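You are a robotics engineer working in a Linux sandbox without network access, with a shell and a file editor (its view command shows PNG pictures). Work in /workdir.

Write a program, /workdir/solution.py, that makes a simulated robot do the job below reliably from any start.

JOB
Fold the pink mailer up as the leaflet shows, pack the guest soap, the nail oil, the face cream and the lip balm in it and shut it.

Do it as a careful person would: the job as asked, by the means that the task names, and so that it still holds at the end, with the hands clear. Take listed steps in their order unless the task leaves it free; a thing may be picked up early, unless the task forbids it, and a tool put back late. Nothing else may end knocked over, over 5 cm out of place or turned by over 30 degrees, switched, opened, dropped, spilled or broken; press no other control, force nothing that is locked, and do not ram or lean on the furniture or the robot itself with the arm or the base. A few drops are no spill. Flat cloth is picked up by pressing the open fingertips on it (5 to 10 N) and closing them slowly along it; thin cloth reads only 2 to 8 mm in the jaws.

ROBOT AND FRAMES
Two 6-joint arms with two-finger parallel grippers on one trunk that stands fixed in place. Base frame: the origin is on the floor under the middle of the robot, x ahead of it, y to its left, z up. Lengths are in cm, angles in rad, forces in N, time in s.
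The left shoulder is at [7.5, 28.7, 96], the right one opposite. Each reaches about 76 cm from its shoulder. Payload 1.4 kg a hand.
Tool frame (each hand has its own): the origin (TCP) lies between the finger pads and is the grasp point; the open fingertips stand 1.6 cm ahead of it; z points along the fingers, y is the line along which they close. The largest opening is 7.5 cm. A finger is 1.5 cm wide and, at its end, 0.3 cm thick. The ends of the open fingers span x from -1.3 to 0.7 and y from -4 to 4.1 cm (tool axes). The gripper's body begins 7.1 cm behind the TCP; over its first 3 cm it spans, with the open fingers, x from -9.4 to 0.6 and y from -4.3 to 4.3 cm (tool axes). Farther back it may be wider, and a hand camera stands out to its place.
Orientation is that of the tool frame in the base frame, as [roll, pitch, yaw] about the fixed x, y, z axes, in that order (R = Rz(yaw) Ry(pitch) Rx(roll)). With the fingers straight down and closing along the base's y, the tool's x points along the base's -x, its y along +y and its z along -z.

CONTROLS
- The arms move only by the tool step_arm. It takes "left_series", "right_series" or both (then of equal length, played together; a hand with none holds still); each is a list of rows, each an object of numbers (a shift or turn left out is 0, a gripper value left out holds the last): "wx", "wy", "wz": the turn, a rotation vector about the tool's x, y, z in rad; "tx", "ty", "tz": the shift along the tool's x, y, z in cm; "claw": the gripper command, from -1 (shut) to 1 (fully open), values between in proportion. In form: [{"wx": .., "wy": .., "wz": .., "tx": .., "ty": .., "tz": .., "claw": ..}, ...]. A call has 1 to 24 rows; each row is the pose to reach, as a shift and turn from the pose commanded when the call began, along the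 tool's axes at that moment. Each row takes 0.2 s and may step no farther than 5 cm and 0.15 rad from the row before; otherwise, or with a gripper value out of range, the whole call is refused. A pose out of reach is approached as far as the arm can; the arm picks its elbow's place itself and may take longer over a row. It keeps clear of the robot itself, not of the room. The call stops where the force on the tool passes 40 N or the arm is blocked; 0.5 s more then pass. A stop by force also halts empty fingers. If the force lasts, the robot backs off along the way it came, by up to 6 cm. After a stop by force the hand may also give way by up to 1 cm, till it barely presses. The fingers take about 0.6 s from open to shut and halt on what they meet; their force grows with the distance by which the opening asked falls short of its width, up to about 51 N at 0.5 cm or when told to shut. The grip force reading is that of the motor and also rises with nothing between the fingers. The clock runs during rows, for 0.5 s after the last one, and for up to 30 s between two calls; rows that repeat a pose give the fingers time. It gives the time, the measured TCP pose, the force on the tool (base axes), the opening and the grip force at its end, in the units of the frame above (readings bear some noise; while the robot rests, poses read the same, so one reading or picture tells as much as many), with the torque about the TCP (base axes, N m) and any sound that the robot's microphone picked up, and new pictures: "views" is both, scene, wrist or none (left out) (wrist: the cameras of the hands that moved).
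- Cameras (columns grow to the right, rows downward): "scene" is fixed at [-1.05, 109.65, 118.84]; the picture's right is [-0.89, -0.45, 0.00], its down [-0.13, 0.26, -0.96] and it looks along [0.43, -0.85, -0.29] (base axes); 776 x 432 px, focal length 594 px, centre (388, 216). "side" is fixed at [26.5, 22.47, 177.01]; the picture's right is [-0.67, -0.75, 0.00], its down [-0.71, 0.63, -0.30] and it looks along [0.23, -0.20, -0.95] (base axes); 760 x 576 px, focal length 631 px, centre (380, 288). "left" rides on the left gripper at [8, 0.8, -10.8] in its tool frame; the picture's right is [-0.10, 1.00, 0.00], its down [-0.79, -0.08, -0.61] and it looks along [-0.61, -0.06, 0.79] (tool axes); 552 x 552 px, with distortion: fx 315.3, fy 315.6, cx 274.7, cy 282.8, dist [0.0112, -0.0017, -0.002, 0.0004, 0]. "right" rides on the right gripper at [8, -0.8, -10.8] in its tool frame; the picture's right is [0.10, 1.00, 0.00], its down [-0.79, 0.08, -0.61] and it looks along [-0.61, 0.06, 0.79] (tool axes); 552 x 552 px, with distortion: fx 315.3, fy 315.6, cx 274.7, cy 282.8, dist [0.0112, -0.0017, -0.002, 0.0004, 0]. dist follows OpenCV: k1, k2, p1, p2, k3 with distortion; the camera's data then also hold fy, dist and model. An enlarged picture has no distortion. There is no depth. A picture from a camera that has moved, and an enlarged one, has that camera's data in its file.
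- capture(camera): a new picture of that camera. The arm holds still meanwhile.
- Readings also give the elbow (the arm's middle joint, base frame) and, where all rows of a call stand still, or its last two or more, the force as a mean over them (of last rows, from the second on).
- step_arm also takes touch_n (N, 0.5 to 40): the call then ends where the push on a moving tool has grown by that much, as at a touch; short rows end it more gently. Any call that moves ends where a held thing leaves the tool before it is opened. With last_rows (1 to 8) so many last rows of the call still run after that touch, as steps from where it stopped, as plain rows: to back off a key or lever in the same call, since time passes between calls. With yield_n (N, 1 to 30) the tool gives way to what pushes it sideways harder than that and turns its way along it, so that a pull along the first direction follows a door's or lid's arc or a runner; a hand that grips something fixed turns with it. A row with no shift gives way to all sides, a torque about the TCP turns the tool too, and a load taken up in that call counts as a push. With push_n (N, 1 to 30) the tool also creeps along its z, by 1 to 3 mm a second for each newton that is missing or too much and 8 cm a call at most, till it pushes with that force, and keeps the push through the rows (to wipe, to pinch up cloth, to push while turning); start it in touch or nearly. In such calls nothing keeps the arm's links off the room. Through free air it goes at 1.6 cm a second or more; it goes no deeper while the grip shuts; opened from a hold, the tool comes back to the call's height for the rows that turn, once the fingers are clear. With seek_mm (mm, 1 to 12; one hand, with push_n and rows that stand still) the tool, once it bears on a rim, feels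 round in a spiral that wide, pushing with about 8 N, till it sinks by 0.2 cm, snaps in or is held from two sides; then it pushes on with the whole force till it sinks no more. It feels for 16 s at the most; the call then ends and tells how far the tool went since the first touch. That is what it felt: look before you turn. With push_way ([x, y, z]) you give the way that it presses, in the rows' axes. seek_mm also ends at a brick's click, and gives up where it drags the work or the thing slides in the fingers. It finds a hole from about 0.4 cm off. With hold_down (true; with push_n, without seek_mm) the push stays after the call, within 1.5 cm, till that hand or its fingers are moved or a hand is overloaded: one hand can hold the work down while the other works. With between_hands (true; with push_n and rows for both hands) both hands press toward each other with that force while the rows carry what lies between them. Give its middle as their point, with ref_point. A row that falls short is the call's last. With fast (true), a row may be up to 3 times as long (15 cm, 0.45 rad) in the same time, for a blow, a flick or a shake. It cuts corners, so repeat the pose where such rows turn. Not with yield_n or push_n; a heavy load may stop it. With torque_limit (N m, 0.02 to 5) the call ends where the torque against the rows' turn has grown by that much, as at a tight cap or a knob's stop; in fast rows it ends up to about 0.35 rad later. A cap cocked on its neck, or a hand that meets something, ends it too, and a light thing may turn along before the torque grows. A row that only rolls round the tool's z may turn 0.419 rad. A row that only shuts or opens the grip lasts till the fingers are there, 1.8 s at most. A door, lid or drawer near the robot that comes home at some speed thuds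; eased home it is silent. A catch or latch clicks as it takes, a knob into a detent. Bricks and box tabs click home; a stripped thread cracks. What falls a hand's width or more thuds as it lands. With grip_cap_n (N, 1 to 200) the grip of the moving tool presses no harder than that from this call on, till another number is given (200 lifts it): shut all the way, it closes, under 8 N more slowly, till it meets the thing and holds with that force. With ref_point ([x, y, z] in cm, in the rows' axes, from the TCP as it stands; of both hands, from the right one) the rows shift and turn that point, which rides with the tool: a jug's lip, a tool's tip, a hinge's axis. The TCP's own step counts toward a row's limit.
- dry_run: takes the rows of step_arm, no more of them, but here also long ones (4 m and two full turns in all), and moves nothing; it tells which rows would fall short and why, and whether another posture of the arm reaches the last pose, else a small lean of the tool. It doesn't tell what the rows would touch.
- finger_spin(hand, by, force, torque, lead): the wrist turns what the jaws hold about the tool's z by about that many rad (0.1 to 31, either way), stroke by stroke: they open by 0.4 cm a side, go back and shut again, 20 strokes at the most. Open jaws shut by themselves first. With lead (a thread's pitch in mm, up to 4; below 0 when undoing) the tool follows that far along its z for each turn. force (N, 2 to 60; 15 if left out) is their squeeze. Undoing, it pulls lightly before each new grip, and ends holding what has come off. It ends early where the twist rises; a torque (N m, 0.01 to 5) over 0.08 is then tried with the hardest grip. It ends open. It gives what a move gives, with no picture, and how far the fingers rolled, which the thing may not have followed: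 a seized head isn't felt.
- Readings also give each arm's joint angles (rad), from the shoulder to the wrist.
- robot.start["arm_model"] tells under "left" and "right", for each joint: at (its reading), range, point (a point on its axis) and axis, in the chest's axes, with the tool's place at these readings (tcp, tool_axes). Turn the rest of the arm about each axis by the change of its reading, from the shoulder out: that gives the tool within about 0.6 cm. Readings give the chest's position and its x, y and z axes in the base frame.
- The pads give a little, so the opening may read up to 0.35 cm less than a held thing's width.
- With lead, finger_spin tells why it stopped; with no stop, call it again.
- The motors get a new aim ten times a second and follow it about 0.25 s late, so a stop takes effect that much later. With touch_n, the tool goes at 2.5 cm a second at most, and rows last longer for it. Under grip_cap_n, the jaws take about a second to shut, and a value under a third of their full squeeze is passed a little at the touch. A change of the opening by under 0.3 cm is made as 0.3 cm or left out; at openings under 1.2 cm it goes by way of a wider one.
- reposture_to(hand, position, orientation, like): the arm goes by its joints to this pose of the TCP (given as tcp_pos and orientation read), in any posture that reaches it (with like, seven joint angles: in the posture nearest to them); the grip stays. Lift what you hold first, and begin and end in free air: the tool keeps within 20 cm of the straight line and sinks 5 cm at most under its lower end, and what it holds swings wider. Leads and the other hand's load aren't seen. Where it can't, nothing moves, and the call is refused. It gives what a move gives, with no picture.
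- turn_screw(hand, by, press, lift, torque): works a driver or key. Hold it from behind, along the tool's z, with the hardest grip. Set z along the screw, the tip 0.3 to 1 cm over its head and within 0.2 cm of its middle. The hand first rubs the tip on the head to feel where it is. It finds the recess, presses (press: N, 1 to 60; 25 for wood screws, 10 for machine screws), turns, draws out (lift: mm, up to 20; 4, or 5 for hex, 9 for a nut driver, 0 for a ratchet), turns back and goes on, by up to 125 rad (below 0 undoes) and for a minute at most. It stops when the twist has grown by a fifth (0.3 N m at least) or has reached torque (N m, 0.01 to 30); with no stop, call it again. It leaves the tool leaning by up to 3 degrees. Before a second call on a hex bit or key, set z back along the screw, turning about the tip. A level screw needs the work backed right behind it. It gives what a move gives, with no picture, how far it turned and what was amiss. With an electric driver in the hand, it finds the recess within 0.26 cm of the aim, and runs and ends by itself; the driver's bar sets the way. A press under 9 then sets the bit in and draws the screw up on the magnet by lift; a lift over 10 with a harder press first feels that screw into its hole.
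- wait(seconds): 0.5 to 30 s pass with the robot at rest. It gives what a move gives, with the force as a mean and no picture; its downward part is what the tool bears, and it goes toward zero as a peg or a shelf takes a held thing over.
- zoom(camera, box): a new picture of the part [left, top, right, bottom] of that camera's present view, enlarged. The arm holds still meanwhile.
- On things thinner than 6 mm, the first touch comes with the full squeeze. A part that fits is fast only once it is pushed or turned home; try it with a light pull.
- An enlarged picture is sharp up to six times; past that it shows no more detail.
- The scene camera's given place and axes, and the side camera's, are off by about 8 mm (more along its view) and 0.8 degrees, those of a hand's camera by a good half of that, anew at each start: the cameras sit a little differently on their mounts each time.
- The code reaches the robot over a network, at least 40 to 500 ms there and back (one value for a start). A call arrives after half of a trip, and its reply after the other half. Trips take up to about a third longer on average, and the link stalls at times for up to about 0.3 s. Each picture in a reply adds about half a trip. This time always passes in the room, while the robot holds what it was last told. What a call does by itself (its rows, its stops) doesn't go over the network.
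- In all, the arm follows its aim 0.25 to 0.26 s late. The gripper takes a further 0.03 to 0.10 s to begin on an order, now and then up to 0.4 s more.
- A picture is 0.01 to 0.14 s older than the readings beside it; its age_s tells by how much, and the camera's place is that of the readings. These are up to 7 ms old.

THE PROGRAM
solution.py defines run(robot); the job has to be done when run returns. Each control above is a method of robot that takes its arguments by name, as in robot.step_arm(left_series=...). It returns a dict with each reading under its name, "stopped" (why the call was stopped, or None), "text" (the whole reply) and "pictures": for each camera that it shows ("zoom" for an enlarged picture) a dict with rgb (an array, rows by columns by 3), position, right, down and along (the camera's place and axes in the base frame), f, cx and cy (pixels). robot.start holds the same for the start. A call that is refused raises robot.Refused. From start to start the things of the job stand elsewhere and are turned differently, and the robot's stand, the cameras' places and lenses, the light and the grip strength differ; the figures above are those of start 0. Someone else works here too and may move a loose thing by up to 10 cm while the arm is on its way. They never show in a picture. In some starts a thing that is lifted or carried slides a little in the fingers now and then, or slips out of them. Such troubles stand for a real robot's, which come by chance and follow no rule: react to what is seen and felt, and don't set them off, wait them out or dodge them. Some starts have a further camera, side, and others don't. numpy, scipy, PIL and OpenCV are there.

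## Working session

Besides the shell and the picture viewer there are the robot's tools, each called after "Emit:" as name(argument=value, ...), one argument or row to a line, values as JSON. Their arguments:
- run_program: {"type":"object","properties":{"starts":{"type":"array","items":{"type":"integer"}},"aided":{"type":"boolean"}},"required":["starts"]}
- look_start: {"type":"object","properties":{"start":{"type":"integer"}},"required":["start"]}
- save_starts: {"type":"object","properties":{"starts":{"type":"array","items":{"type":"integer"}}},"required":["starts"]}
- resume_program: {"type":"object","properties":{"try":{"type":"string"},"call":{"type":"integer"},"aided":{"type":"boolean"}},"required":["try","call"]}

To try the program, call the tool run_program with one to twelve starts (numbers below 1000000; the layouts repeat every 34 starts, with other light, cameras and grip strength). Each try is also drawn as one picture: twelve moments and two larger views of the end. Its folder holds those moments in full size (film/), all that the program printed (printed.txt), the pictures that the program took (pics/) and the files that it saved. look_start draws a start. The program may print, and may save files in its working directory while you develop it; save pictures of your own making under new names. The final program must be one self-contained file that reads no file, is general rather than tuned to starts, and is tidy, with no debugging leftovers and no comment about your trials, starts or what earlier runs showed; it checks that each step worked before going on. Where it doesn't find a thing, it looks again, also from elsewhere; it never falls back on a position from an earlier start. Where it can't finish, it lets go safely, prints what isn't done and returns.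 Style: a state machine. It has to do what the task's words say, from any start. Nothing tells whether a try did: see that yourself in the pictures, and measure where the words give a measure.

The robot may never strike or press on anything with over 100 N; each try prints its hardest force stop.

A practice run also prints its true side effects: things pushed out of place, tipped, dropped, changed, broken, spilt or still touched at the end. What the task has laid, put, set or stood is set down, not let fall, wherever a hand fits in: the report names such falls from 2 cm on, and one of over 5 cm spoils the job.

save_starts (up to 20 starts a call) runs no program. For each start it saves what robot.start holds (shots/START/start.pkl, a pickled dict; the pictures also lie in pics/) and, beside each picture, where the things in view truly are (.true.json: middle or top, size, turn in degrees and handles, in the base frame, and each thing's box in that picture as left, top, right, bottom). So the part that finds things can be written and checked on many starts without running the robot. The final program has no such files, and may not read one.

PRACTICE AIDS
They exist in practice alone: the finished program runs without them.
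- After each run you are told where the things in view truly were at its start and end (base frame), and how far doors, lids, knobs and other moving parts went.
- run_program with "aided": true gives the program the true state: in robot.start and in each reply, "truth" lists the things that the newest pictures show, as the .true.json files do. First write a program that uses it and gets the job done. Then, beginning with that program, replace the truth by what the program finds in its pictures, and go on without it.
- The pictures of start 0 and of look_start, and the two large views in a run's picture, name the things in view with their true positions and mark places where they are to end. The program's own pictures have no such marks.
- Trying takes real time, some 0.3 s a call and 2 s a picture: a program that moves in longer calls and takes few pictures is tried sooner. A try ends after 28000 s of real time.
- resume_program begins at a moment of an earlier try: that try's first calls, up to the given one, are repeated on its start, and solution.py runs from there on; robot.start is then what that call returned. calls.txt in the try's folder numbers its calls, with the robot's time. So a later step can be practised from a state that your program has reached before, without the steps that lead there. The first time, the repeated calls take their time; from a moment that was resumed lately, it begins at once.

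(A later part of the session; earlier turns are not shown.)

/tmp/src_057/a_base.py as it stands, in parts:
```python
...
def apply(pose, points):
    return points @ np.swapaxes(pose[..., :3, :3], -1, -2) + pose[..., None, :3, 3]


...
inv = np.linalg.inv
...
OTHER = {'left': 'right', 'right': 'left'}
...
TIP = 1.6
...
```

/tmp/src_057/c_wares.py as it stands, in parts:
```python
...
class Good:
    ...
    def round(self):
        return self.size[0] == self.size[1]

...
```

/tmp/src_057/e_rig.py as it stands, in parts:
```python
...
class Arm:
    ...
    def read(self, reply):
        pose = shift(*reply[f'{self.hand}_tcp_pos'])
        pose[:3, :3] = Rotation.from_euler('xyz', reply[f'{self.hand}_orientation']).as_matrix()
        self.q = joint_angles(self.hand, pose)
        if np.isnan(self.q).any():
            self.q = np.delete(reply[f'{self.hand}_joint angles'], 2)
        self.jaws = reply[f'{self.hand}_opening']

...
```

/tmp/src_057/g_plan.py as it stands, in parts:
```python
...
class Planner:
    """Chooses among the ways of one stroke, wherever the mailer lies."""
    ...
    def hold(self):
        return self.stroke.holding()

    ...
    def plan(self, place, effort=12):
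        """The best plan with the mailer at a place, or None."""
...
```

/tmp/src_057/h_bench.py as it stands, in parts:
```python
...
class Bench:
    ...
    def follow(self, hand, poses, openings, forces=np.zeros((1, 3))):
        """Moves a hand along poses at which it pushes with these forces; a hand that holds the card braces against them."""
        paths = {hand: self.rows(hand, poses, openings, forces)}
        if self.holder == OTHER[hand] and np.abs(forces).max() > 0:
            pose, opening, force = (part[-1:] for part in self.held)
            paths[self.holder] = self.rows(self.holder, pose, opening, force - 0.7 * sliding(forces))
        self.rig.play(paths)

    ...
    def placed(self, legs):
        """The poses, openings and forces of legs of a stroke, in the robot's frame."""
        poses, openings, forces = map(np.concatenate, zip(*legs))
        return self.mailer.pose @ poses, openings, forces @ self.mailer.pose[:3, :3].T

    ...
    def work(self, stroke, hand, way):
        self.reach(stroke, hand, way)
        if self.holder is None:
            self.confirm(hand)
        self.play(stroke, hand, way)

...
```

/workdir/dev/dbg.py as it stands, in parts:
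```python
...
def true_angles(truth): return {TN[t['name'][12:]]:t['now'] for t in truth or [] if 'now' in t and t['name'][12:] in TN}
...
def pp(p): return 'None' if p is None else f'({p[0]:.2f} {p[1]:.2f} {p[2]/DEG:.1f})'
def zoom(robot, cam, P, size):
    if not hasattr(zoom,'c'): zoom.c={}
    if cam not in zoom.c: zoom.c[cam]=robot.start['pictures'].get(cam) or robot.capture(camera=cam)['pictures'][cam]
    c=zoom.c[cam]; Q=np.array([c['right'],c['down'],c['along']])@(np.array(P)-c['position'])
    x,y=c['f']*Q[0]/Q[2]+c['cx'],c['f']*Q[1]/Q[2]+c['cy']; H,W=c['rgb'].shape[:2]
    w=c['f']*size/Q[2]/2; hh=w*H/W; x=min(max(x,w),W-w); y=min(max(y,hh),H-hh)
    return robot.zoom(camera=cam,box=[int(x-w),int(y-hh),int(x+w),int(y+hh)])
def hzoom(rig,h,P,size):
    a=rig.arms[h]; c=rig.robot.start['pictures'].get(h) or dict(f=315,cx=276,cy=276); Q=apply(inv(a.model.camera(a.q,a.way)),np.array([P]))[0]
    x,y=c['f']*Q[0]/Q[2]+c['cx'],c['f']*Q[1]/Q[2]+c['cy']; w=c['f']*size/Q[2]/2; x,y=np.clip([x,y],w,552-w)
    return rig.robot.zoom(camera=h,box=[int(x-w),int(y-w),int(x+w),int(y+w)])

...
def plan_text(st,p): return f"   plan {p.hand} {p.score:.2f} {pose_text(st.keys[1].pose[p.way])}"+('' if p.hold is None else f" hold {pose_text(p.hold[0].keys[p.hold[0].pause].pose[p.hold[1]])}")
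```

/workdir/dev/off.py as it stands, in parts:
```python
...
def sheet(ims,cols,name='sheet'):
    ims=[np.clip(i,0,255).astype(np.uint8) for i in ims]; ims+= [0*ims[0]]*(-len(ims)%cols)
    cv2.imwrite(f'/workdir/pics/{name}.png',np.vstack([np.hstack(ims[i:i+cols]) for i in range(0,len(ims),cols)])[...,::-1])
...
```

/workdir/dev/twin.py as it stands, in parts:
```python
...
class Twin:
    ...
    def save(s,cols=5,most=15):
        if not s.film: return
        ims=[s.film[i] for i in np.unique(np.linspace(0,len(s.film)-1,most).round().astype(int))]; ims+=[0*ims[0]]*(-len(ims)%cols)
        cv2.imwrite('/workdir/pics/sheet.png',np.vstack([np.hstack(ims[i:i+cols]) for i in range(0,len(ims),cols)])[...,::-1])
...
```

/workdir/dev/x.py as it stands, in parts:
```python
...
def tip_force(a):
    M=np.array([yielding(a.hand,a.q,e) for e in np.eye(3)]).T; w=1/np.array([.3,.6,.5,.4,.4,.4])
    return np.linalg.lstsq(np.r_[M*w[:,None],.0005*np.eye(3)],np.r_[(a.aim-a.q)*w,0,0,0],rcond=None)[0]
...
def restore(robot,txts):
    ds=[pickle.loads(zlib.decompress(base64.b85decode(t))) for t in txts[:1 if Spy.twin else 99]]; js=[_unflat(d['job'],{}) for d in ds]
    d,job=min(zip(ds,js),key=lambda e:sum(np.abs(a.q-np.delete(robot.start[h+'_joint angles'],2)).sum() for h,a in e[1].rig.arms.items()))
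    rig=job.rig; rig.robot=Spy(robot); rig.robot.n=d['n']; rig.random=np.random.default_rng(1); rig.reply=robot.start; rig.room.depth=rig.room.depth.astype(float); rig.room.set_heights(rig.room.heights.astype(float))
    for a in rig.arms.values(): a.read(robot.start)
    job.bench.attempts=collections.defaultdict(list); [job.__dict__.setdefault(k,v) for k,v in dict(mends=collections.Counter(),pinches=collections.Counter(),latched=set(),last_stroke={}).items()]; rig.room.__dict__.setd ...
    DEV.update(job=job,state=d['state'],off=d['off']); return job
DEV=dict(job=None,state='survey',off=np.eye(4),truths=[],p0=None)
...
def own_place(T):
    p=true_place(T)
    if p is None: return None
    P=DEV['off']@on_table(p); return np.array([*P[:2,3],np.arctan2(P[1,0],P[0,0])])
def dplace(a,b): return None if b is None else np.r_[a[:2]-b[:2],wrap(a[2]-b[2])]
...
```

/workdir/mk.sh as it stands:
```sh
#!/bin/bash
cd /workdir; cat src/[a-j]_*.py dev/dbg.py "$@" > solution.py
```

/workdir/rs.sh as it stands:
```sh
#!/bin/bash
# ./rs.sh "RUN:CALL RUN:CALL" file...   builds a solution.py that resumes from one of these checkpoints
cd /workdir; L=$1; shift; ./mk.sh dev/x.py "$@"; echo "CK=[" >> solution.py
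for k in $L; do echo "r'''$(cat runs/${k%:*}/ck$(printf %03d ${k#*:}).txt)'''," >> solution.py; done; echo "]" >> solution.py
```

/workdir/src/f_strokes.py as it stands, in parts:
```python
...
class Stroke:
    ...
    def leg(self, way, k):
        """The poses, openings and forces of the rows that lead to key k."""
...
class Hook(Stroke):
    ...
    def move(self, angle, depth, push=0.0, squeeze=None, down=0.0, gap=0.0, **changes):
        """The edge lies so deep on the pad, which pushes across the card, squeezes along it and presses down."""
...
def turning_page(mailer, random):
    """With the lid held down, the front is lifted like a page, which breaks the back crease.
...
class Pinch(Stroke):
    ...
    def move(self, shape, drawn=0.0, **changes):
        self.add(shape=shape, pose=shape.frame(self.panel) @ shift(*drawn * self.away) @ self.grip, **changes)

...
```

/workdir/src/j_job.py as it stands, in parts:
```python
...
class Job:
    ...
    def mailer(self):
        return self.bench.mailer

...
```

```bash
cd /workdir && cat > dev/e63.py <<'E'
def peek(job,txt,h,close=True):
    b=job.bench; r=b.rig.robot; a=b.rig.arms[h]
    T=(zoom(r,'scene',apply(b.mailer.pose,np.array([[3,0,3]]))[0],40).get('truth') or [])
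    if close:
        tips=apply(a.pose,np.array([[0,s*a.jaws/2,TIP] for s in (-1,1)])); tip=tips[apply(inv(b.mailer.pose),tips)[:,0].argmin()]
        T+=hzoom(b.rig,h,tip,5).get('truth') or []
    A=true_angles(T); R=b.mailer.pose
    tips=apply(inv(R)@a.pose,np.array([[0,s*a.jaws/2,TIP] for s in (-1,1)])); tip=tips[tips[:,0].argmin()]
    print(r.n,f'{r.t:.1f}',txt,' '.join(f"{k}={v:.1f}" for k,v in sorted(A.items()) if k in ('front','back','lid')),'tip',np.round(tip,2),'F',np.round(tip_force(a)@R[:3,:3],1))
def before(job):
    b=job.bench; st=turning_page(b.mailer,b.rig.random); p=Planner(b.rig,st).plan(b.mailer.place); print(plan_text(st,p),'lean',st.lean[p.way],'pitch',st.pitch[p.way]); h=p.hand
    b.work(p.hold[0],OTHER[h],p.hold[1]); st.keys=st.keys[:6]; st.latest=st.keys[-1]; b.work(st,h,p.way); peek(job,'pressed',h)
    def go(moves):
        n=len(st.keys)
        for a,k in moves: st.move(a,0,**k)
        b.follow(h,*b.placed([st.leg(p.way,k) for k in range(n,len(st.keys))]))
    go([(0,dict(squeeze=7,pace=1.5))]); peek(job,'0',h)
    for a in (4,10,18,26,34,42,50):
        go([(a,dict(push=1,squeeze=np.interp(a,[12,28,40,50],[7,6.5,5.5,4.5])))]); peek(job,a,h)
    raise Stop
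def main(robot):
    job=DEV['job']=restore(robot,CK)
    try: before(job)
    except Stop: pass
E
./rs.sh "062_start51:91 062_start48:73" dev/e63.py
```

```text
(no output)
```

Emit:
resume_program(
  try="062_start51",
  call=91,
  aided=true,
)

```text
start 51: the program ran to its end; ended at 271 s after 32 calls; force stops 0; side effects: gift lid is still touched; picture: runs/063_start51/film.png
truly, at the start (base frame, cm): pink mailer middle [36.2, 28.8, 74.1], turned -60.0 degrees; guest soap middle [44.3, -20.1, 75.6], turned 117.0 degrees; pink mailer inside top [36.6, 29.0, 74.3], turned -60.0 degrees; nail oil middle [49.3, -8.1, 75.8], turned 117.0 degrees; face cream middle [40.3, -12.4, 75.9], turned 117.0 degrees; lip balm middle [53.3, -15.8, 75.4], turned 117.0 degrees; pink mailer front wall middle [28.9, 24.6, 74.1], turned to 0.0 degrees (shut 90.0, open 0.0); pink mailer right front ear middle [34.7, 14.7, 74.1], turned to -0.0 degrees (shut 90.0, open 0.0); pink mailer right outer wall middle [42.4, 18.2, 74.1], turned to -0.0 degrees (shut 90.0, open 0.0); pink mailer right wall top middle [44.0, 15.4, 74.1], turned to 0.0 degrees (shut 90.0, open 0.0); pink mailer left front ear middle [23.2, 34.6, 74.1], turned to -0.0 degrees (shut 90.0, open 0.0); pink mailer back wall middle [43.7, 33.1, 74.1], turned to -0.0 degrees (shut 90.0, open 0.0); pink mailer right inner wall middle [45.6, 12.6, 74.1], turned to 0.0 degrees (shut 90.0, open 0.0); pink mailer left outer wall middle [30.1, 39.4, 74.1], turned to -0.0 degrees (shut 90.0, open 0.0); pink mailer right back ear middle [49.3, 23.1, 74.1], turned to 0.0 degrees (shut 90.0, open 0.0); pink mailer left wall top middle [28.5, 42.2, 74.1], turned to 0.0 degrees (shut 90.0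, open 0.0)
truly, at the end (base frame, cm): pink mailer middle [32.8, 11.3, 74.2], turned -1.0 degrees; guest soap middle [44.3, -20.1, 75.6], turned 117.0 degrees; pink mailer inside top [32.8, 11.7, 74.3], turned -1.0 degrees; nail oil middle [49.3, -8.1, 75.8], turned 117.0 degrees; face cream middle [40.3, -12.4, 75.9], turned 117.0 degrees; lip balm middle [53.3, -15.8, 75.4], turned 117.0 degrees; pink mailer back wall middle [32.9, 19.9, 74.2], turned to -0.1 degrees (shut 90.0, open 0.0); pink mailer lid middle [33.1, 28.2, 74.1], turned to 0.1 degrees (shut 90.0, open 0.0); pink mailer right lid wing middle [43.4, 28.2, 74.2], turned to 0.3 degrees (shut 90.0, open 0.0); pink mailer left lid wing middle [22.7, 28.5, 74.2], turned to 0.3 degrees (shut 90.0, open 0.0); pink mailer right back ear middle [44.4, 19.5, 74.2], turned to 0.1 degrees (shut 90.0, open 0.0); pink mailer left back ear middle [21.5, 19.9, 74.2], turned to 0.1 degrees (shut 90.0, open 0.0); pink mailer tuck flap middle [33.2, 36.3, 74.2], turned to 0.0 degrees (shut 90.0, open 0.0); pink mailer front wall middle [32.7, 2.8, 74.2], turned to -0.2 degrees (shut 90.0, open 0.0); pink mailer left outer wall middle [20.6, 11.5, 74.1], turned to -1.5 degrees (shut 90.0, open 0.0); pink mailer left front ear middle [21.2, 3.0, 74.1], turned to -0.3 degrees (shut 90.0, open 0.0)
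truly, parts that move: pink mailer front wall turns from 90 (shut) to 0 (open) degrees: 0 at the start, -0.2 to 5.6 on the way, -0.2 at the end; pink mailer right front ear turns from 90 (shut) to 0 (open) degrees: -0 at the start, -0 to -0 on the way, 0 at the end; pink mailer right outer wall turns from 90 (shut) to 0 (open) degrees: -0 at the start, -0 to -0 on the way, 0 at the end; pink mailer right wall top turns from 90 (shut) to 0 (open) degrees: 0 at the start, 0 to 0 on the way, 0 at the end; pink mailer left front ear turns from 90 (shut) to 0 (open) degrees: -0 at the start, -0.3 to -0 on the way, -0.3 at the end; pink mailer back wall turns from 90 (shut) to 0 (open) degrees: -0 at the start, -0.1 to 12.4 on the way, -0.1 at the end; pink mailer right inner wall turns from 90 (shut) to 0 (open) degrees: 0 at the start, 0 to 0 on the way, 0 at the end; pink mailer left outer wall turns from 90 (shut) to 0 (open) degrees: -0 at the start, -3.2 to -0 on the way, -1.5 at the end
   plan right -0.79 [-8.1,4.1,0.4] up[-1,0,10] cam[0,-10,0] hold [11.3,-0.5,0.7] up[7,0,8] cam[8,0,-7] lean 7.007546843662263 pitch 1.5218902092323034
99 256.8 pressed back=-0.0 front=-0.0 lid=0.1 tip [-11.27   4.18   0.19] F [ 7.5 -0.8 -3.9]
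102 258.6 0 back=-0.0 front=-0.0 lid=0.1 tip [-11.27   4.15   0.22] F [ 7.5 -0.8 -2.3]
105 260.1 4 back=1.8 front=-0.0 lid=1.5 tip [-11.24   4.17   1.37] F [ 7.6 -0.8 -1.5]
108 262.0 10 back=4.3 front=0.8 lid=3.9 tip [-11.1    4.14   3.08] F [ 7.2 -0.5 -1.2]
111 263.6 18 back=7.2 front=2.2 lid=6.6 tip [-10.68   4.19   5.17] F [ 6.7 -0.  -1.1]
114 265.3 26 back=9.8 front=3.3 lid=9.7 tip [-10.15   4.24   7.19] F [ 6.4  0.3 -1.5]
117 266.9 34 back=12.4 front=5.6 lid=11.9 tip [-9.43  4.29  8.9 ] F [ 5.7  0.7 -0.9]
120 268.6 42 back=-0.1 front=-0.2 lid=0.1 tip [-5.26  4.54 11.2 ] F [ 1.9 -0.2 -1. ]
123 270.2 50 back=-0.1 front=-0.2 lid=0.1 tip [-3.48  4.34 12.73] F [0.2 0.3 0.2]
```

Emit:
resume_program(
  try="062_start48",
  call=73,
  aided=true,
)

```text
start 48: the program ran to its end; ended at 241 s after 32 calls; force stops 0; side effects: gift back is still touched; gift right dust is still touched; gift right back ear is still touched; picture: runs/064_start48/film.png
truly, at the start (base frame, cm): pink mailer middle [45.2, 18.6, 74.2], turned -46.0 degrees; guest soap middle [31.6, -21.1, 75.6], turned 80.0 degrees; pink mailer inside top [45.5, 18.9, 74.3], turned -46.0 degrees; nail oil middle [42.9, -14.5, 75.8], turned 80.0 degrees; face cream middle [33.1, -12.6, 75.9], turned 80.0 degrees; lip balm middle [41.4, -23.1, 75.4], turned 80.0 degrees; pink mailer front wall middle [39.1, 12.7, 74.2], turned to 0.0 degrees (shut 90.0, open 0.0); pink mailer left front ear middle [31.2, 21.0, 74.2], turned to 0.0 degrees (shut 90.0, open 0.0); pink mailer left outer wall middle [36.7, 27.4, 74.2], turned to 0.0 degrees (shut 90.0, open 0.0); pink mailer left wall top middle [34.4, 29.7, 74.2], turned to 0.0 degrees (shut 90.0, open 0.0); pink mailer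 left inner wall middle [32.2, 32.0, 74.2], turned to 0.0 degrees (shut 90.0, open 0.0); pink mailer right front ear middle [47.1, 4.5, 74.2], turned to -0.0 degrees (shut 90.0, open 0.0); pink mailer back wall middle [51.4, 24.6, 74.2], turned to 0.3 degrees (shut 90.0, open 0.0); pink mailer left back ear middle [43.3, 32.7, 74.2], turned to -0.0 degrees (shut 90.0, open 0.0); gift goods board middle [37.2, -17.8, 74.3], turned 80.0 degrees; pink mailer right outer wall middle [53.7, 9.8, 74.2], turned to -0.0 degrees (shut 90.0, open 0.0)
truly, at the end (base frame, cm): pink mailer middle [39.6, 18.0, 74.2], turned -92.0 degrees; guest soap middle [31.6, -21.1, 75.6], turned 80.0 degrees; pink mailer inside top [40.0, 18.0, 74.3], turned -92.0 degrees; nail oil middle [42.9, -14.5, 75.8], turned 80.0 degrees; face cream middle [33.1, -12.6, 75.9], turned 80.0 degrees; lip balm middle [41.4, -23.1, 75.4], turned 80.0 degrees; pink mailer right lid wing middle [56.2, 7.1, 74.1], turned to 0.0 degrees (shut 90.0, open 0.0); pink mailer right back ear middle [47.6, 6.2, 74.2], turned to 0.1 degrees (shut 90.0, open 0.0); pink mailer lid middle [56.5, 17.4, 74.1], turned to 0.0 degrees (shut 90.0, open 0.0); pink mailer back wall middle [48.2, 17.7, 74.1], turned to 0.2 degrees (shut 90.0, open 0.0); pink mailer right outer wall middle [39.1, 5.8, 74.2], turned to 0.1 degrees (shut 90.0, open 0.0); pink mailer right wall top middle [39.0, 2.6, 74.2], turned to -0.0 degrees (shut 90.0, open 0.0); pink mailer right inner wall middle [38.9, -0.6, 74.2], turned to -0.1 degrees (shut 90.0, open 0.0); pink mailer tuck flap middle [64.6, 17.1, 74.2], turned to 0.1 degrees (shut 90.0, open 0.0); pink mailer right front ear middle [30.8, 6.9, 74.2], turned to -0.2 degrees (shut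 90.0, open 0.0); pink mailer front wall middle [31.1, 18.4, 74.2], turned to 0.0 degrees (shut 90.0, open 0.0)
truly, parts that move: pink mailer front wall turns from 90 (shut) to 0 (open) degrees: 0 at the start, 0 to 4.5 on the way, 0 at the end; pink mailer left front ear turns from 90 (shut) to 0 (open) degrees: 0 at the start, 0 to 0 on the way, 0 at the end; pink mailer left outer wall turns from 90 (shut) to 0 (open) degrees: 0 at the start, 0 to 0 on the way, 0 at the end; pink mailer left wall top turns from 90 (shut) to 0 (open) degrees: 0 at the start, 0 to 0 on the way, -0 at the end; pink mailer left inner wall turns from 90 (shut) to 0 (open) degrees: 0 at the start, 0 to 0 on the way, 0 at the end; pink mailer right front ear turns from 90 (shut) to 0 (open) degrees: -0 at the start, -0.2 to -0 on the way, -0.2 at the end; pink mailer back wall turns from 90 (shut) to 0 (open) degrees: 0.3 at the start, -0 to 12.8 on the way, 0.2 at the end; pink mailer left back ear turns from 90 (shut) to 0 (open) degrees: -0 at the start, -0 to -0 on the way, 0 at the end
   plan left -0.59 [-8.1,-5.2,0.7] up[-2,0,10] cam[0,10,0] hold [13.7,-10.4,0.8] up[-2,-7,7] cam[-1,-6,-8] lean 9.631552858787536 pitch 0.6681590416744996
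81 222.6 pressed back=0.3 front=-0.0 lid=0.0 tip [-11.14  -5.17   0.28] F [ 6.9 -0.2 -2.2]
84 225.0 0 back=0.4 front=-0.0 lid=0.0 tip [-11.12  -5.14   0.3 ] F [ 6.8 -0.3 -0.5]
87 226.9 4 back=3.5 front=0.4 lid=0.1 tip [-11.08  -5.1    1.32] F [ 6.9 -0.5  0.7]
90 229.0 10 back=8.3 front=2.6 lid=0.4 tip [-10.89  -5.07   3.04] F [ 6.6 -0.4  1. ]
93 231.6 18 back=12.8 front=4.5 lid=1.6 tip [-10.49  -5.01   5.01] F [ 5.4 -0.3  2.8]
96 233.7 26 back=0.2 front=0.0 lid=0.0 tip [-7.12 -6.02  8.09] F [ 2.8 -0.  -0.6]
99 235.8 34 back=0.2 front=0.0 lid=0.0 tip [-5.33 -6.02  9.91] F [-0.4 -0.1  1.7]
102 238.0 42 back=0.2 front=0.0 lid=0.0 tip [-4.36 -5.64 11.51] F [-1.  -0.4  2.7]
105 240.2 50 back=0.2 front=0.0 lid=0.0 tip [-3.42 -5.46 13.09] F [-0.4 -0.4  1.5]
```

```bash
cd /workdir && ls runs/063_start51/pics | head -40; cat dev/zs.py
```

```text
116_right.json
116_right.png
118_left.json
118_left.png
123_scene.json
123_scene.png
124_zoom.json
124_zoom.png
125_zoom.json
125_zoom.png
127_zoom.json
127_zoom.png
128_zoom.json
128_zoom.png
130_zoom.json
130_zoom.png
131_zoom.json
131_zoom.png
133_zoom.json
133_zoom.png
134_zoom.json
134_zoom.png
136_zoom.json
136_zoom.png
137_zoom.json
137_zoom.png
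139_zoom.json
139_zoom.png
140_zoom.json
140_zoom.png
142_zoom.json
142_zoom.png
143_zoom.json
143_zoom.png
145_zoom.json
145_zoom.png
146_zoom.json
146_zoom.png
148_zoom.json
148_zoom.png
# python dev/zs.py COLS W RUN:call,call RUN:call ...  -> pics/sheet.png of the pictures taken at these calls
import sys,glob
from PIL import Image, ImageDraw
cols,w=int(sys.argv[1]),int(sys.argv[2]); fs=[]
for a in sys.argv[3:]:
    r,cs=a.split(':'); r=sorted(glob.glob(f'/workdir/runs/{r}*'),key=len)[0]
    calls=[int(l.split()[0]) for l in open(r+'/calls.txt') if l.split()[-1] in('zoom','capture')]
    g=sorted((f for f in glob.glob(r+'/pics/*.png') if int(f.split('/')[-1].split('_')[0])),key=lambda f:int(f.split('/')[-1].split('_')[0]))
    m=dict(zip(calls[::-1],g[::-1]))
    for c in cs.split(','):
        lo,hi=map(int,(c+'-'+c).split('-')[:2]); fs+=[(f'{r[14:]}:{k}',m[k]) for k in range(lo,hi+1) if k in m]
ims=[Image.open(f).convert('RGB') for _,f in fs]; h=max(int(i.size[1]*w/i.size[0]) for i in ims)
W=Image.new('RGB',(w*cols,h*-(-len(ims)//cols)))
for k,((t,f),i) in enumerate(zip(fs,ims)):
    i=i.resize((w,int(i.size[1]*w/i.size[0])),Image.LANCZOS); ImageDraw.Draw(i).text((3,3),t,fill='yellow'); W.paste(i,(k%cols*w,k//cols*h))
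W.save('/workdir/pics/sheet.png'); print(len(ims))
```

```bash
cd /workdir && python - <<'E'
from PIL import Image
import glob
rows=[]
W=Image.new('RGB',(1400,4*280))
for r,run in enumerate(('063_start51','064_start48')):
    g=sorted(glob.glob(f'runs/{run}/pics/*zoom.png'),key=lambda f:int(f.split('/')[-1].split('_')[0]))
    for c,k in enumerate((0,2,3,5,6) if r==0 else (0,2,3,4,5)):
        W.paste(Image.open(g[2*k+1]).resize((280,280)),(c*280,r*560))
        i=Image.open(g[2*k]); w,h=i.size; W.paste(i.crop((w//2-h//2-40,0,w//2+h//2+40,h)).resize((280,240)),(c*280,r*560+280))
W.save('pics/sheet.png')
E
```

```text
(no output)
```

View /workdir/pics/sheet.png

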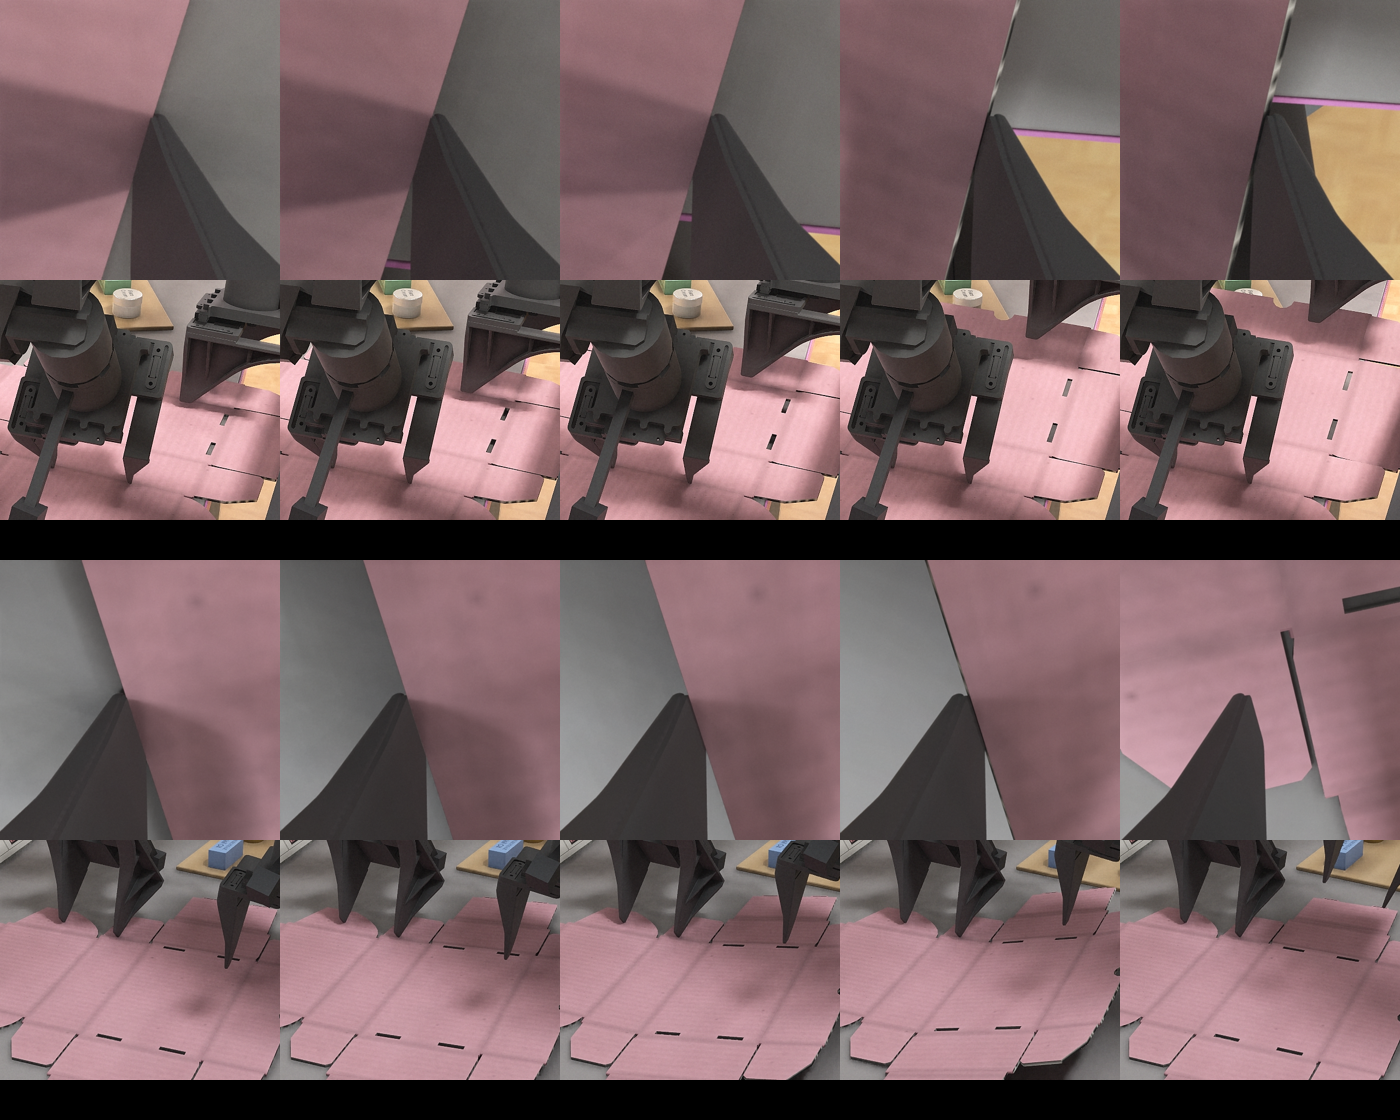

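```bash
cd /workdir && python - <<'E'
s=open('dev/e63.py').read()
s=s.replace("np.interp(a,[12,28,40,50],[7,6.5,5.5,4.5])","np.interp(a,[0,18],[7,11])").replace("(4,10,18,26,34,42,50)","(10,18,26,34,42,50)").replace("close=True","close=False")
s=s.replace("np.round(tip_force(a)@R[:3,:3],1))","np.round(tip_force(a)@R[:3,:3],1),'holder',np.round(tip_force(b.rig.arms[OTHER[h]])@R[:3,:3],1),b.rig.reply[OTHER[h]+'_wrist_force'],pp(dplace(b.mailer.place,own_place(T))))")
open('dev/e63.py','w').write(s)
E
./rs.sh "062_start51:91 062_start48:73" dev/e63.py
```

```text
(no output)
```

Emit:
resume_program(
  try="062_start51",
  call=91,
  aided=true,
)

```text
start 51: the program ran to its end; ended at 267 s after 21 calls; force stops 0; side effects: gift lid is still touched; picture: runs/065_start51/film.png
truly, at the start (base frame, cm): pink mailer middle [36.2, 28.8, 74.1], turned -60.0 degrees; guest soap middle [44.3, -20.1, 75.6], turned 117.0 degrees; pink mailer inside top [36.6, 29.0, 74.3], turned -60.0 degrees; nail oil middle [49.3, -8.1, 75.8], turned 117.0 degrees; face cream middle [40.3, -12.4, 75.9], turned 117.0 degrees; lip balm middle [53.3, -15.8, 75.4], turned 117.0 degrees; pink mailer front wall middle [28.9, 24.6, 74.1], turned to 0.0 degrees (shut 90.0, open 0.0); pink mailer right front ear middle [34.7, 14.7, 74.1], turned to -0.0 degrees (shut 90.0, open 0.0); pink mailer right outer wall middle [42.4, 18.2, 74.1], turned to -0.0 degrees (shut 90.0, open 0.0); pink mailer right wall top middle [44.0, 15.4, 74.1], turned to 0.0 degrees (shut 90.0, open 0.0); pink mailer left front ear middle [23.2, 34.6, 74.1], turned to -0.0 degrees (shut 90.0, open 0.0); pink mailer back wall middle [43.7, 33.1, 74.1], turned to -0.0 degrees (shut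 90.0, open 0.0); pink mailer right inner wall middle [45.6, 12.6, 74.1], turned to 0.0 degrees (shut 90.0, open 0.0); pink mailer left outer wall middle [30.1, 39.4, 74.1], turned to -0.0 degrees (shut 90.0, open 0.0); pink mailer right back ear middle [49.3, 23.1, 74.1], turned to 0.0 degrees (shut 90.0, open 0.0); pink mailer left wall top middle [28.5, 42.2, 74.1], turned to 0.0 degrees (shut 90.0, open 0.0)
truly, at the end (base frame, cm): pink mailer middle [32.8, 11.3, 74.4], turned -1.0 degrees; guest soap middle [44.3, -20.1, 75.6], turned 117.0 degrees; pink mailer inside top [32.8, 11.7, 74.5], turned -1.0 degrees; nail oil middle [49.3, -8.1, 75.8], turned 117.0 degrees; face cream middle [40.3, -12.4, 75.9], turned 117.0 degrees; lip balm middle [53.3, -15.8, 75.4], turned 117.0 degrees; pink mailer back wall middle [32.9, 19.9, 74.2], turned to 2.3 degrees (shut 90.0, open 0.0); pink mailer lid middle [33.1, 28.2, 74.1], turned to 0.1 degrees (shut 90.0, open 0.0); pink mailer right lid wing middle [43.4, 28.2, 74.2], turned to 0.3 degrees (shut 90.0, open 0.0); pink mailer left lid wing middle [22.7, 28.5, 74.2], turned to 0.3 degrees (shut 90.0, open 0.0); pink mailer right back ear middle [44.4, 19.5, 74.2], turned to 0.1 degrees (shut 90.0, open 0.0); pink mailer left back ear middle [21.4, 19.9, 74.2], turned to 0.2 degrees (shut 90.0, open 0.0); pink mailer tuck flap middle [33.2, 36.3, 74.2], turned to 0.0 degrees (shut 90.0, open 0.0); pink mailer left outer wall middle [20.6, 11.5, 74.4], turned to -0.6 degrees (shut 90.0, open 0.0); pink mailer front wall middle [32.7, 2.8, 74.8], turned to 0.3 degrees (shut 90.0, open 0.0); pink mailer left front ear middle [21.2, 3.1, 74.8], turned to -0.1 degrees (shut 90.0, open 0.0)
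truly, parts that move: pink mailer front wall turns from 90 (shut) to 0 (open) degrees: 0 at the start, 0 to 9.5 on the way, 0.3 at the end; pink mailer right front ear turns from 90 (shut) to 0 (open) degrees: -0 at the start, -0 to -0 on the way, 0 at the end; pink mailer right outer wall turns from 90 (shut) to 0 (open) degrees: -0 at the start, -0 to -0 on the way, 0 at the end; pink mailer right wall top turns from 90 (shut) to 0 (open) degrees: 0 at the start, 0 to 0 on the way, 0 at the end; pink mailer left front ear turns from 90 (shut) to 0 (open) degrees: -0 at the start, -0.1 to -0 on the way, -0.1 at the end; pink mailer back wall turns from 90 (shut) to 0 (open) degrees: -0 at the start, -0 to 18.9 on the way, 2.3 at the end; pink mailer right inner wall turns from 90 (shut) to 0 (open) degrees: 0 at the start, 0 to 0 on the way, 0 at the end; pink mailer left outer wall turns from 90 (shut) to 0 (open) degrees: -0 at the start, -6.6 to -0 on the way, -0.6 at the end
   plan right -0.79 [-8.1,4.1,0.4] up[-1,0,10] cam[0,-10,0] hold [11.3,-0.5,0.7] up[7,0,8] cam[8,0,-7] lean 7.007546843662263 pitch 1.5218902092323034
98 256.5 pressed back=-0.0 front=-0.0 lid=0.1 tip [-11.29   4.31   0.19] F [ 7.5 -1.  -4.1] holder [ -4.7  -0.  -19.8] [-4.0, 9.0, 27.2] (-0.02 0.09 0.0)
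100 258.0 0 back=-0.0 front=-0.0 lid=0.1 tip [-11.28   4.28   0.23] F [ 7.6 -1.1 -2.5] holder [ -5.1  -0.  -19.6] [-3.8, 7.9, 26.6] (-0.02 0.09 0.0)
102 259.4 10 back=4.4 front=0.8 lid=3.3 tip [-11.06   4.26   2.94] F [ 9.3 -0.5 -1.4] holder [ -6.6  -0.  -20.1] [-2.4, 11.6, 26.7] (-0.02 0.06 -0.1)
104 261.3 18 back=8.2 front=3.0 lid=5.4 tip [-10.61   4.28   5.07] F [10.3 -0.1 -2. ] holder [ -7.2  -0.  -20. ] [-2.7, 10.1, 26.8] (-0.02 -0.08 0.1)
106 262.7 26 back=11.4 front=4.9 lid=7.5 tip [-10.02   4.36   6.96] F [ 9.8  0.3 -2.4] holder [ -6.5   0.  -19.6] [-3.0, 7.7, 27.8] (-0.02 -0.28 0.1)
108 264.1 34 back=14.1 front=6.7 lid=9.6 tip [-9.35  4.4   8.65] F [ 9.8  0.7 -3.5] holder [ -5.6   0.  -19.4] [-3.5, 6.2, 27.3] (-0.02 -0.48 0.2)
110 265.5 42 back=18.9 front=9.5 lid=9.3 tip [-8.59  4.46  9.95] F [ 8.9  1.3 -2.8] holder [ -4.7   0.1 -19.4] [-3.4, 4.9, 27.3] (-0.02 -0.64 -0.0)
112 266.9 50 back=2.3 front=0.3 lid=0.1 tip [-2.15  5.26 11.64] F [ 1.2  0.4 -0.4] holder [ -3.7   0.1 -19.6] [-4.6, 6.8, 29.8] (-0.02 0.16 -0.1)
```

Emit:
resume_program(
  try="062_start48",
  call=73,
  aided=true,
)

```text
start 48: the program ran to its end; ended at 235 s after 21 calls; force stops 0; side effects: gift right dust is still touched; gift right back ear is still touched; picture: runs/066_start48/film.png
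truly, at the start (base frame, cm): pink mailer middle [45.2, 18.6, 74.2], turned -46.0 degrees; guest soap middle [31.6, -21.1, 75.6], turned 80.0 degrees; pink mailer inside top [45.5, 18.9, 74.3], turned -46.0 degrees; nail oil middle [42.9, -14.5, 75.8], turned 80.0 degrees; face cream middle [33.1, -12.6, 75.9], turned 80.0 degrees; lip balm middle [41.4, -23.1, 75.4], turned 80.0 degrees; pink mailer front wall middle [39.1, 12.7, 74.2], turned to 0.0 degrees (shut 90.0, open 0.0); pink mailer left front ear middle [31.2, 21.0, 74.2], turned to 0.0 degrees (shut 90.0, open 0.0); pink mailer left outer wall middle [36.7, 27.4, 74.2], turned to 0.0 degrees (shut 90.0, open 0.0); pink mailer left wall top middle [34.4, 29.7, 74.2], turned to 0.0 degrees (shut 90.0, open 0.0); pink mailer left inner wall middle [32.2, 32.0, 74.2], turned to 0.0 degrees (shut 90.0, open 0.0); pink mailer right front ear middle [47.1, 4.5, 74.2], turned to -0.0 degrees (shut 90.0, open 0.0); pink mailer back wall middle [51.4, 24.6, 74.2], turned to 0.3 degrees (shut 90.0, open 0.0); pink mailer left back ear middle [43.3, 32.7, 74.2], turned to -0.0 degrees (shut 90.0, open 0.0); gift goods board middle [37.2, -17.8, 74.3], turned 80.0 degrees; pink mailer right outer wall middle [53.7, 9.8, 74.2], turned to -0.0 degrees (shut 90.0, open 0.0)
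truly, at the end (base frame, cm): pink mailer middle [39.9, 18.3, 74.5], turned -93.0 degrees; guest soap middle [31.6, -21.1, 75.6], turned 80.0 degrees; pink mailer inside top [40.3, 18.3, 74.6], turned -93.0 degrees; nail oil middle [42.9, -14.5, 75.8], turned 80.0 degrees; face cream middle [33.1, -12.6, 75.9], turned 80.0 degrees; lip balm middle [41.4, -23.1, 75.4], turned 80.0 degrees; pink mailer right back ear middle [47.7, 6.4, 74.2], turned to 0.0 degrees (shut 90.0, open 0.0); pink mailer right lid wing middle [56.3, 7.1, 74.1], turned to -0.0 degrees (shut 90.0, open 0.0); pink mailer back wall middle [48.5, 17.8, 74.2], turned to 3.4 degrees (shut 90.0, open 0.0); pink mailer lid middle [56.8, 17.4, 74.1], turned to 0.1 degrees (shut 90.0, open 0.0); pink mailer right outer wall middle [39.2, 6.1, 74.5], turned to 0.0 degrees (shut 90.0, open 0.0); pink mailer right wall top middle [39.0, 2.9, 74.5], turned to 0.1 degrees (shut 90.0, open 0.0); pink mailer right inner wall middle [38.9, -0.3, 74.5], turned to -0.0 degrees (shut 90.0, open 0.0); pink mailer right front ear middle [30.9, 7.3, 75.0], turned to -0.0 degrees (shut 90.0, open 0.0); pink mailer tuck flap middle [64.8, 16.9, 74.2], turned to 0.1 degrees (shut 90.0, open 0.0); pink mailer front wall middle [31.4, 18.8, 75.0], turned to 0.0 degrees (shut 90.0, open 0.0)
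truly, parts that move: pink mailer front wall turns from 90 (shut) to 0 (open) degrees: 0 at the start, 0 to 6.6 on the way, 0 at the end; pink mailer left front ear turns from 90 (shut) to 0 (open) degrees: 0 at the start, 0 to 0 on the way, 0 at the end; pink mailer left outer wall turns from 90 (shut) to 0 (open) degrees: 0 at the start, 0 to 0 on the way, 0 at the end; pink mailer left wall top turns from 90 (shut) to 0 (open) degrees: 0 at the start, 0 to 0 on the way, -0 at the end; pink mailer left inner wall turns from 90 (shut) to 0 (open) degrees: 0 at the start, 0 to 0 on the way, 0 at the end; pink mailer right front ear turns from 90 (shut) to 0 (open) degrees: -0 at the start, -0 to -0 on the way, -0 at the end; pink mailer back wall turns from 90 (shut) to 0 (open) degrees: 0.3 at the start, -0 to 17.4 on the way, 3.4 at the end; pink mailer left back ear turns from 90 (shut) to 0 (open) degrees: -0 at the start, -0 to -0 on the way, -0 at the end
   plan left -0.59 [-8.1,-5.2,0.7] up[-2,0,10] cam[0,10,0] hold [13.7,-10.4,0.8] up[-2,-7,7] cam[-1,-6,-8] lean 9.631552858787536 pitch 0.6681590416744996
80 222.8 pressed back=0.0 front=0.0 lid=0.0 tip [-11.17  -5.16   0.19] F [ 6.7 -0.3 -1.6] holder [ -4.6  -3.9 -16.8] [-1.1, -1.3, 23.4] (-0.06 -0.08 0.3)
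82 224.7 0 back=0.2 front=0.0 lid=0.0 tip [-11.11  -5.1    0.23] F [ 6.7 -0.4  0.1] holder [ -5.1  -4.  -16.8] [0.0, -2.7, 23.9] (-0.07 -0.10 0.3)
84 226.4 10 back=7.8 front=2.6 lid=0.6 tip [-10.79  -5.02   2.97] F [ 8.4 -0.7  0.5] holder [ -6.2  -4.1 -16.9] [1.8, -2.5, 24.5] (-0.22 -0.18 0.5)
86 228.0 18 back=12.0 front=5.3 lid=2.2 tip [-10.26  -4.82   5.06] F [ 9.3 -0.9  0.6] holder [ -6.4  -4.4 -17.3] [-0.3, -3.7, 25.1] (-0.43 -0.25 0.8)
88 229.7 26 back=17.4 front=6.6 lid=3.1 tip [-9.53 -4.64  7.08] F [ 8.6 -1.   1. ] holder [ -5.3  -3.4 -18.2] [0.8, 0.3, 20.4] (-0.72 -0.33 1.2)
90 231.4 34 back=3.4 front=0.0 lid=0.1 tip [-4.42 -6.17 10.09] F [ 2.9 -0.3  0.2] holder [ -4.7  -3.4 -17.7] [1.2, -0.8, 20.1] (-0.43 -0.40 1.4)
92 233.2 42 back=3.4 front=0.0 lid=0.1 tip [-2.22 -6.34 11.69] F [-0.7 -0.2  1.6] holder [ -3.9  -3.  -17.6] [1.0, 0.5, 18.9] (-0.43 -0.40 1.4)
94 234.8 50 back=3.4 front=0.0 lid=0.1 tip [-1.45 -6.1  12.66] F [-0.7 -0.2  1.7] holder [ -3.   -2.9 -17.6] [-1.2, 1.0, 19.2] (-0.43 -0.40 1.4)
```

```bash
cd /workdir && python - <<'E'
from PIL import Image, ImageEnhance
import glob, numpy as np
W=Image.new('RGB',(1500,500))
g=sorted(glob.glob(f'runs/063_start51/pics/*zoom.png'),key=lambda f:int(f.split('/')[-1].split('_')[0]))
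for c,k in enumerate((4,5,6)):
    i=Image.open(g[2*k+1]); w,h=i.size; print(w,h)
    a=np.array(i.crop((int(w*.3),int(h*.3),int(w*.75),int(h*.75))).resize((500,500),Image.LANCZOS)).astype(float)
    W.paste(Image.fromarray((255*(a/255)**.55).astype('uint8')),(c*500,0))
W.save('pics/sheet.png')
E
```

```text
552 552
552 552
552 552
```

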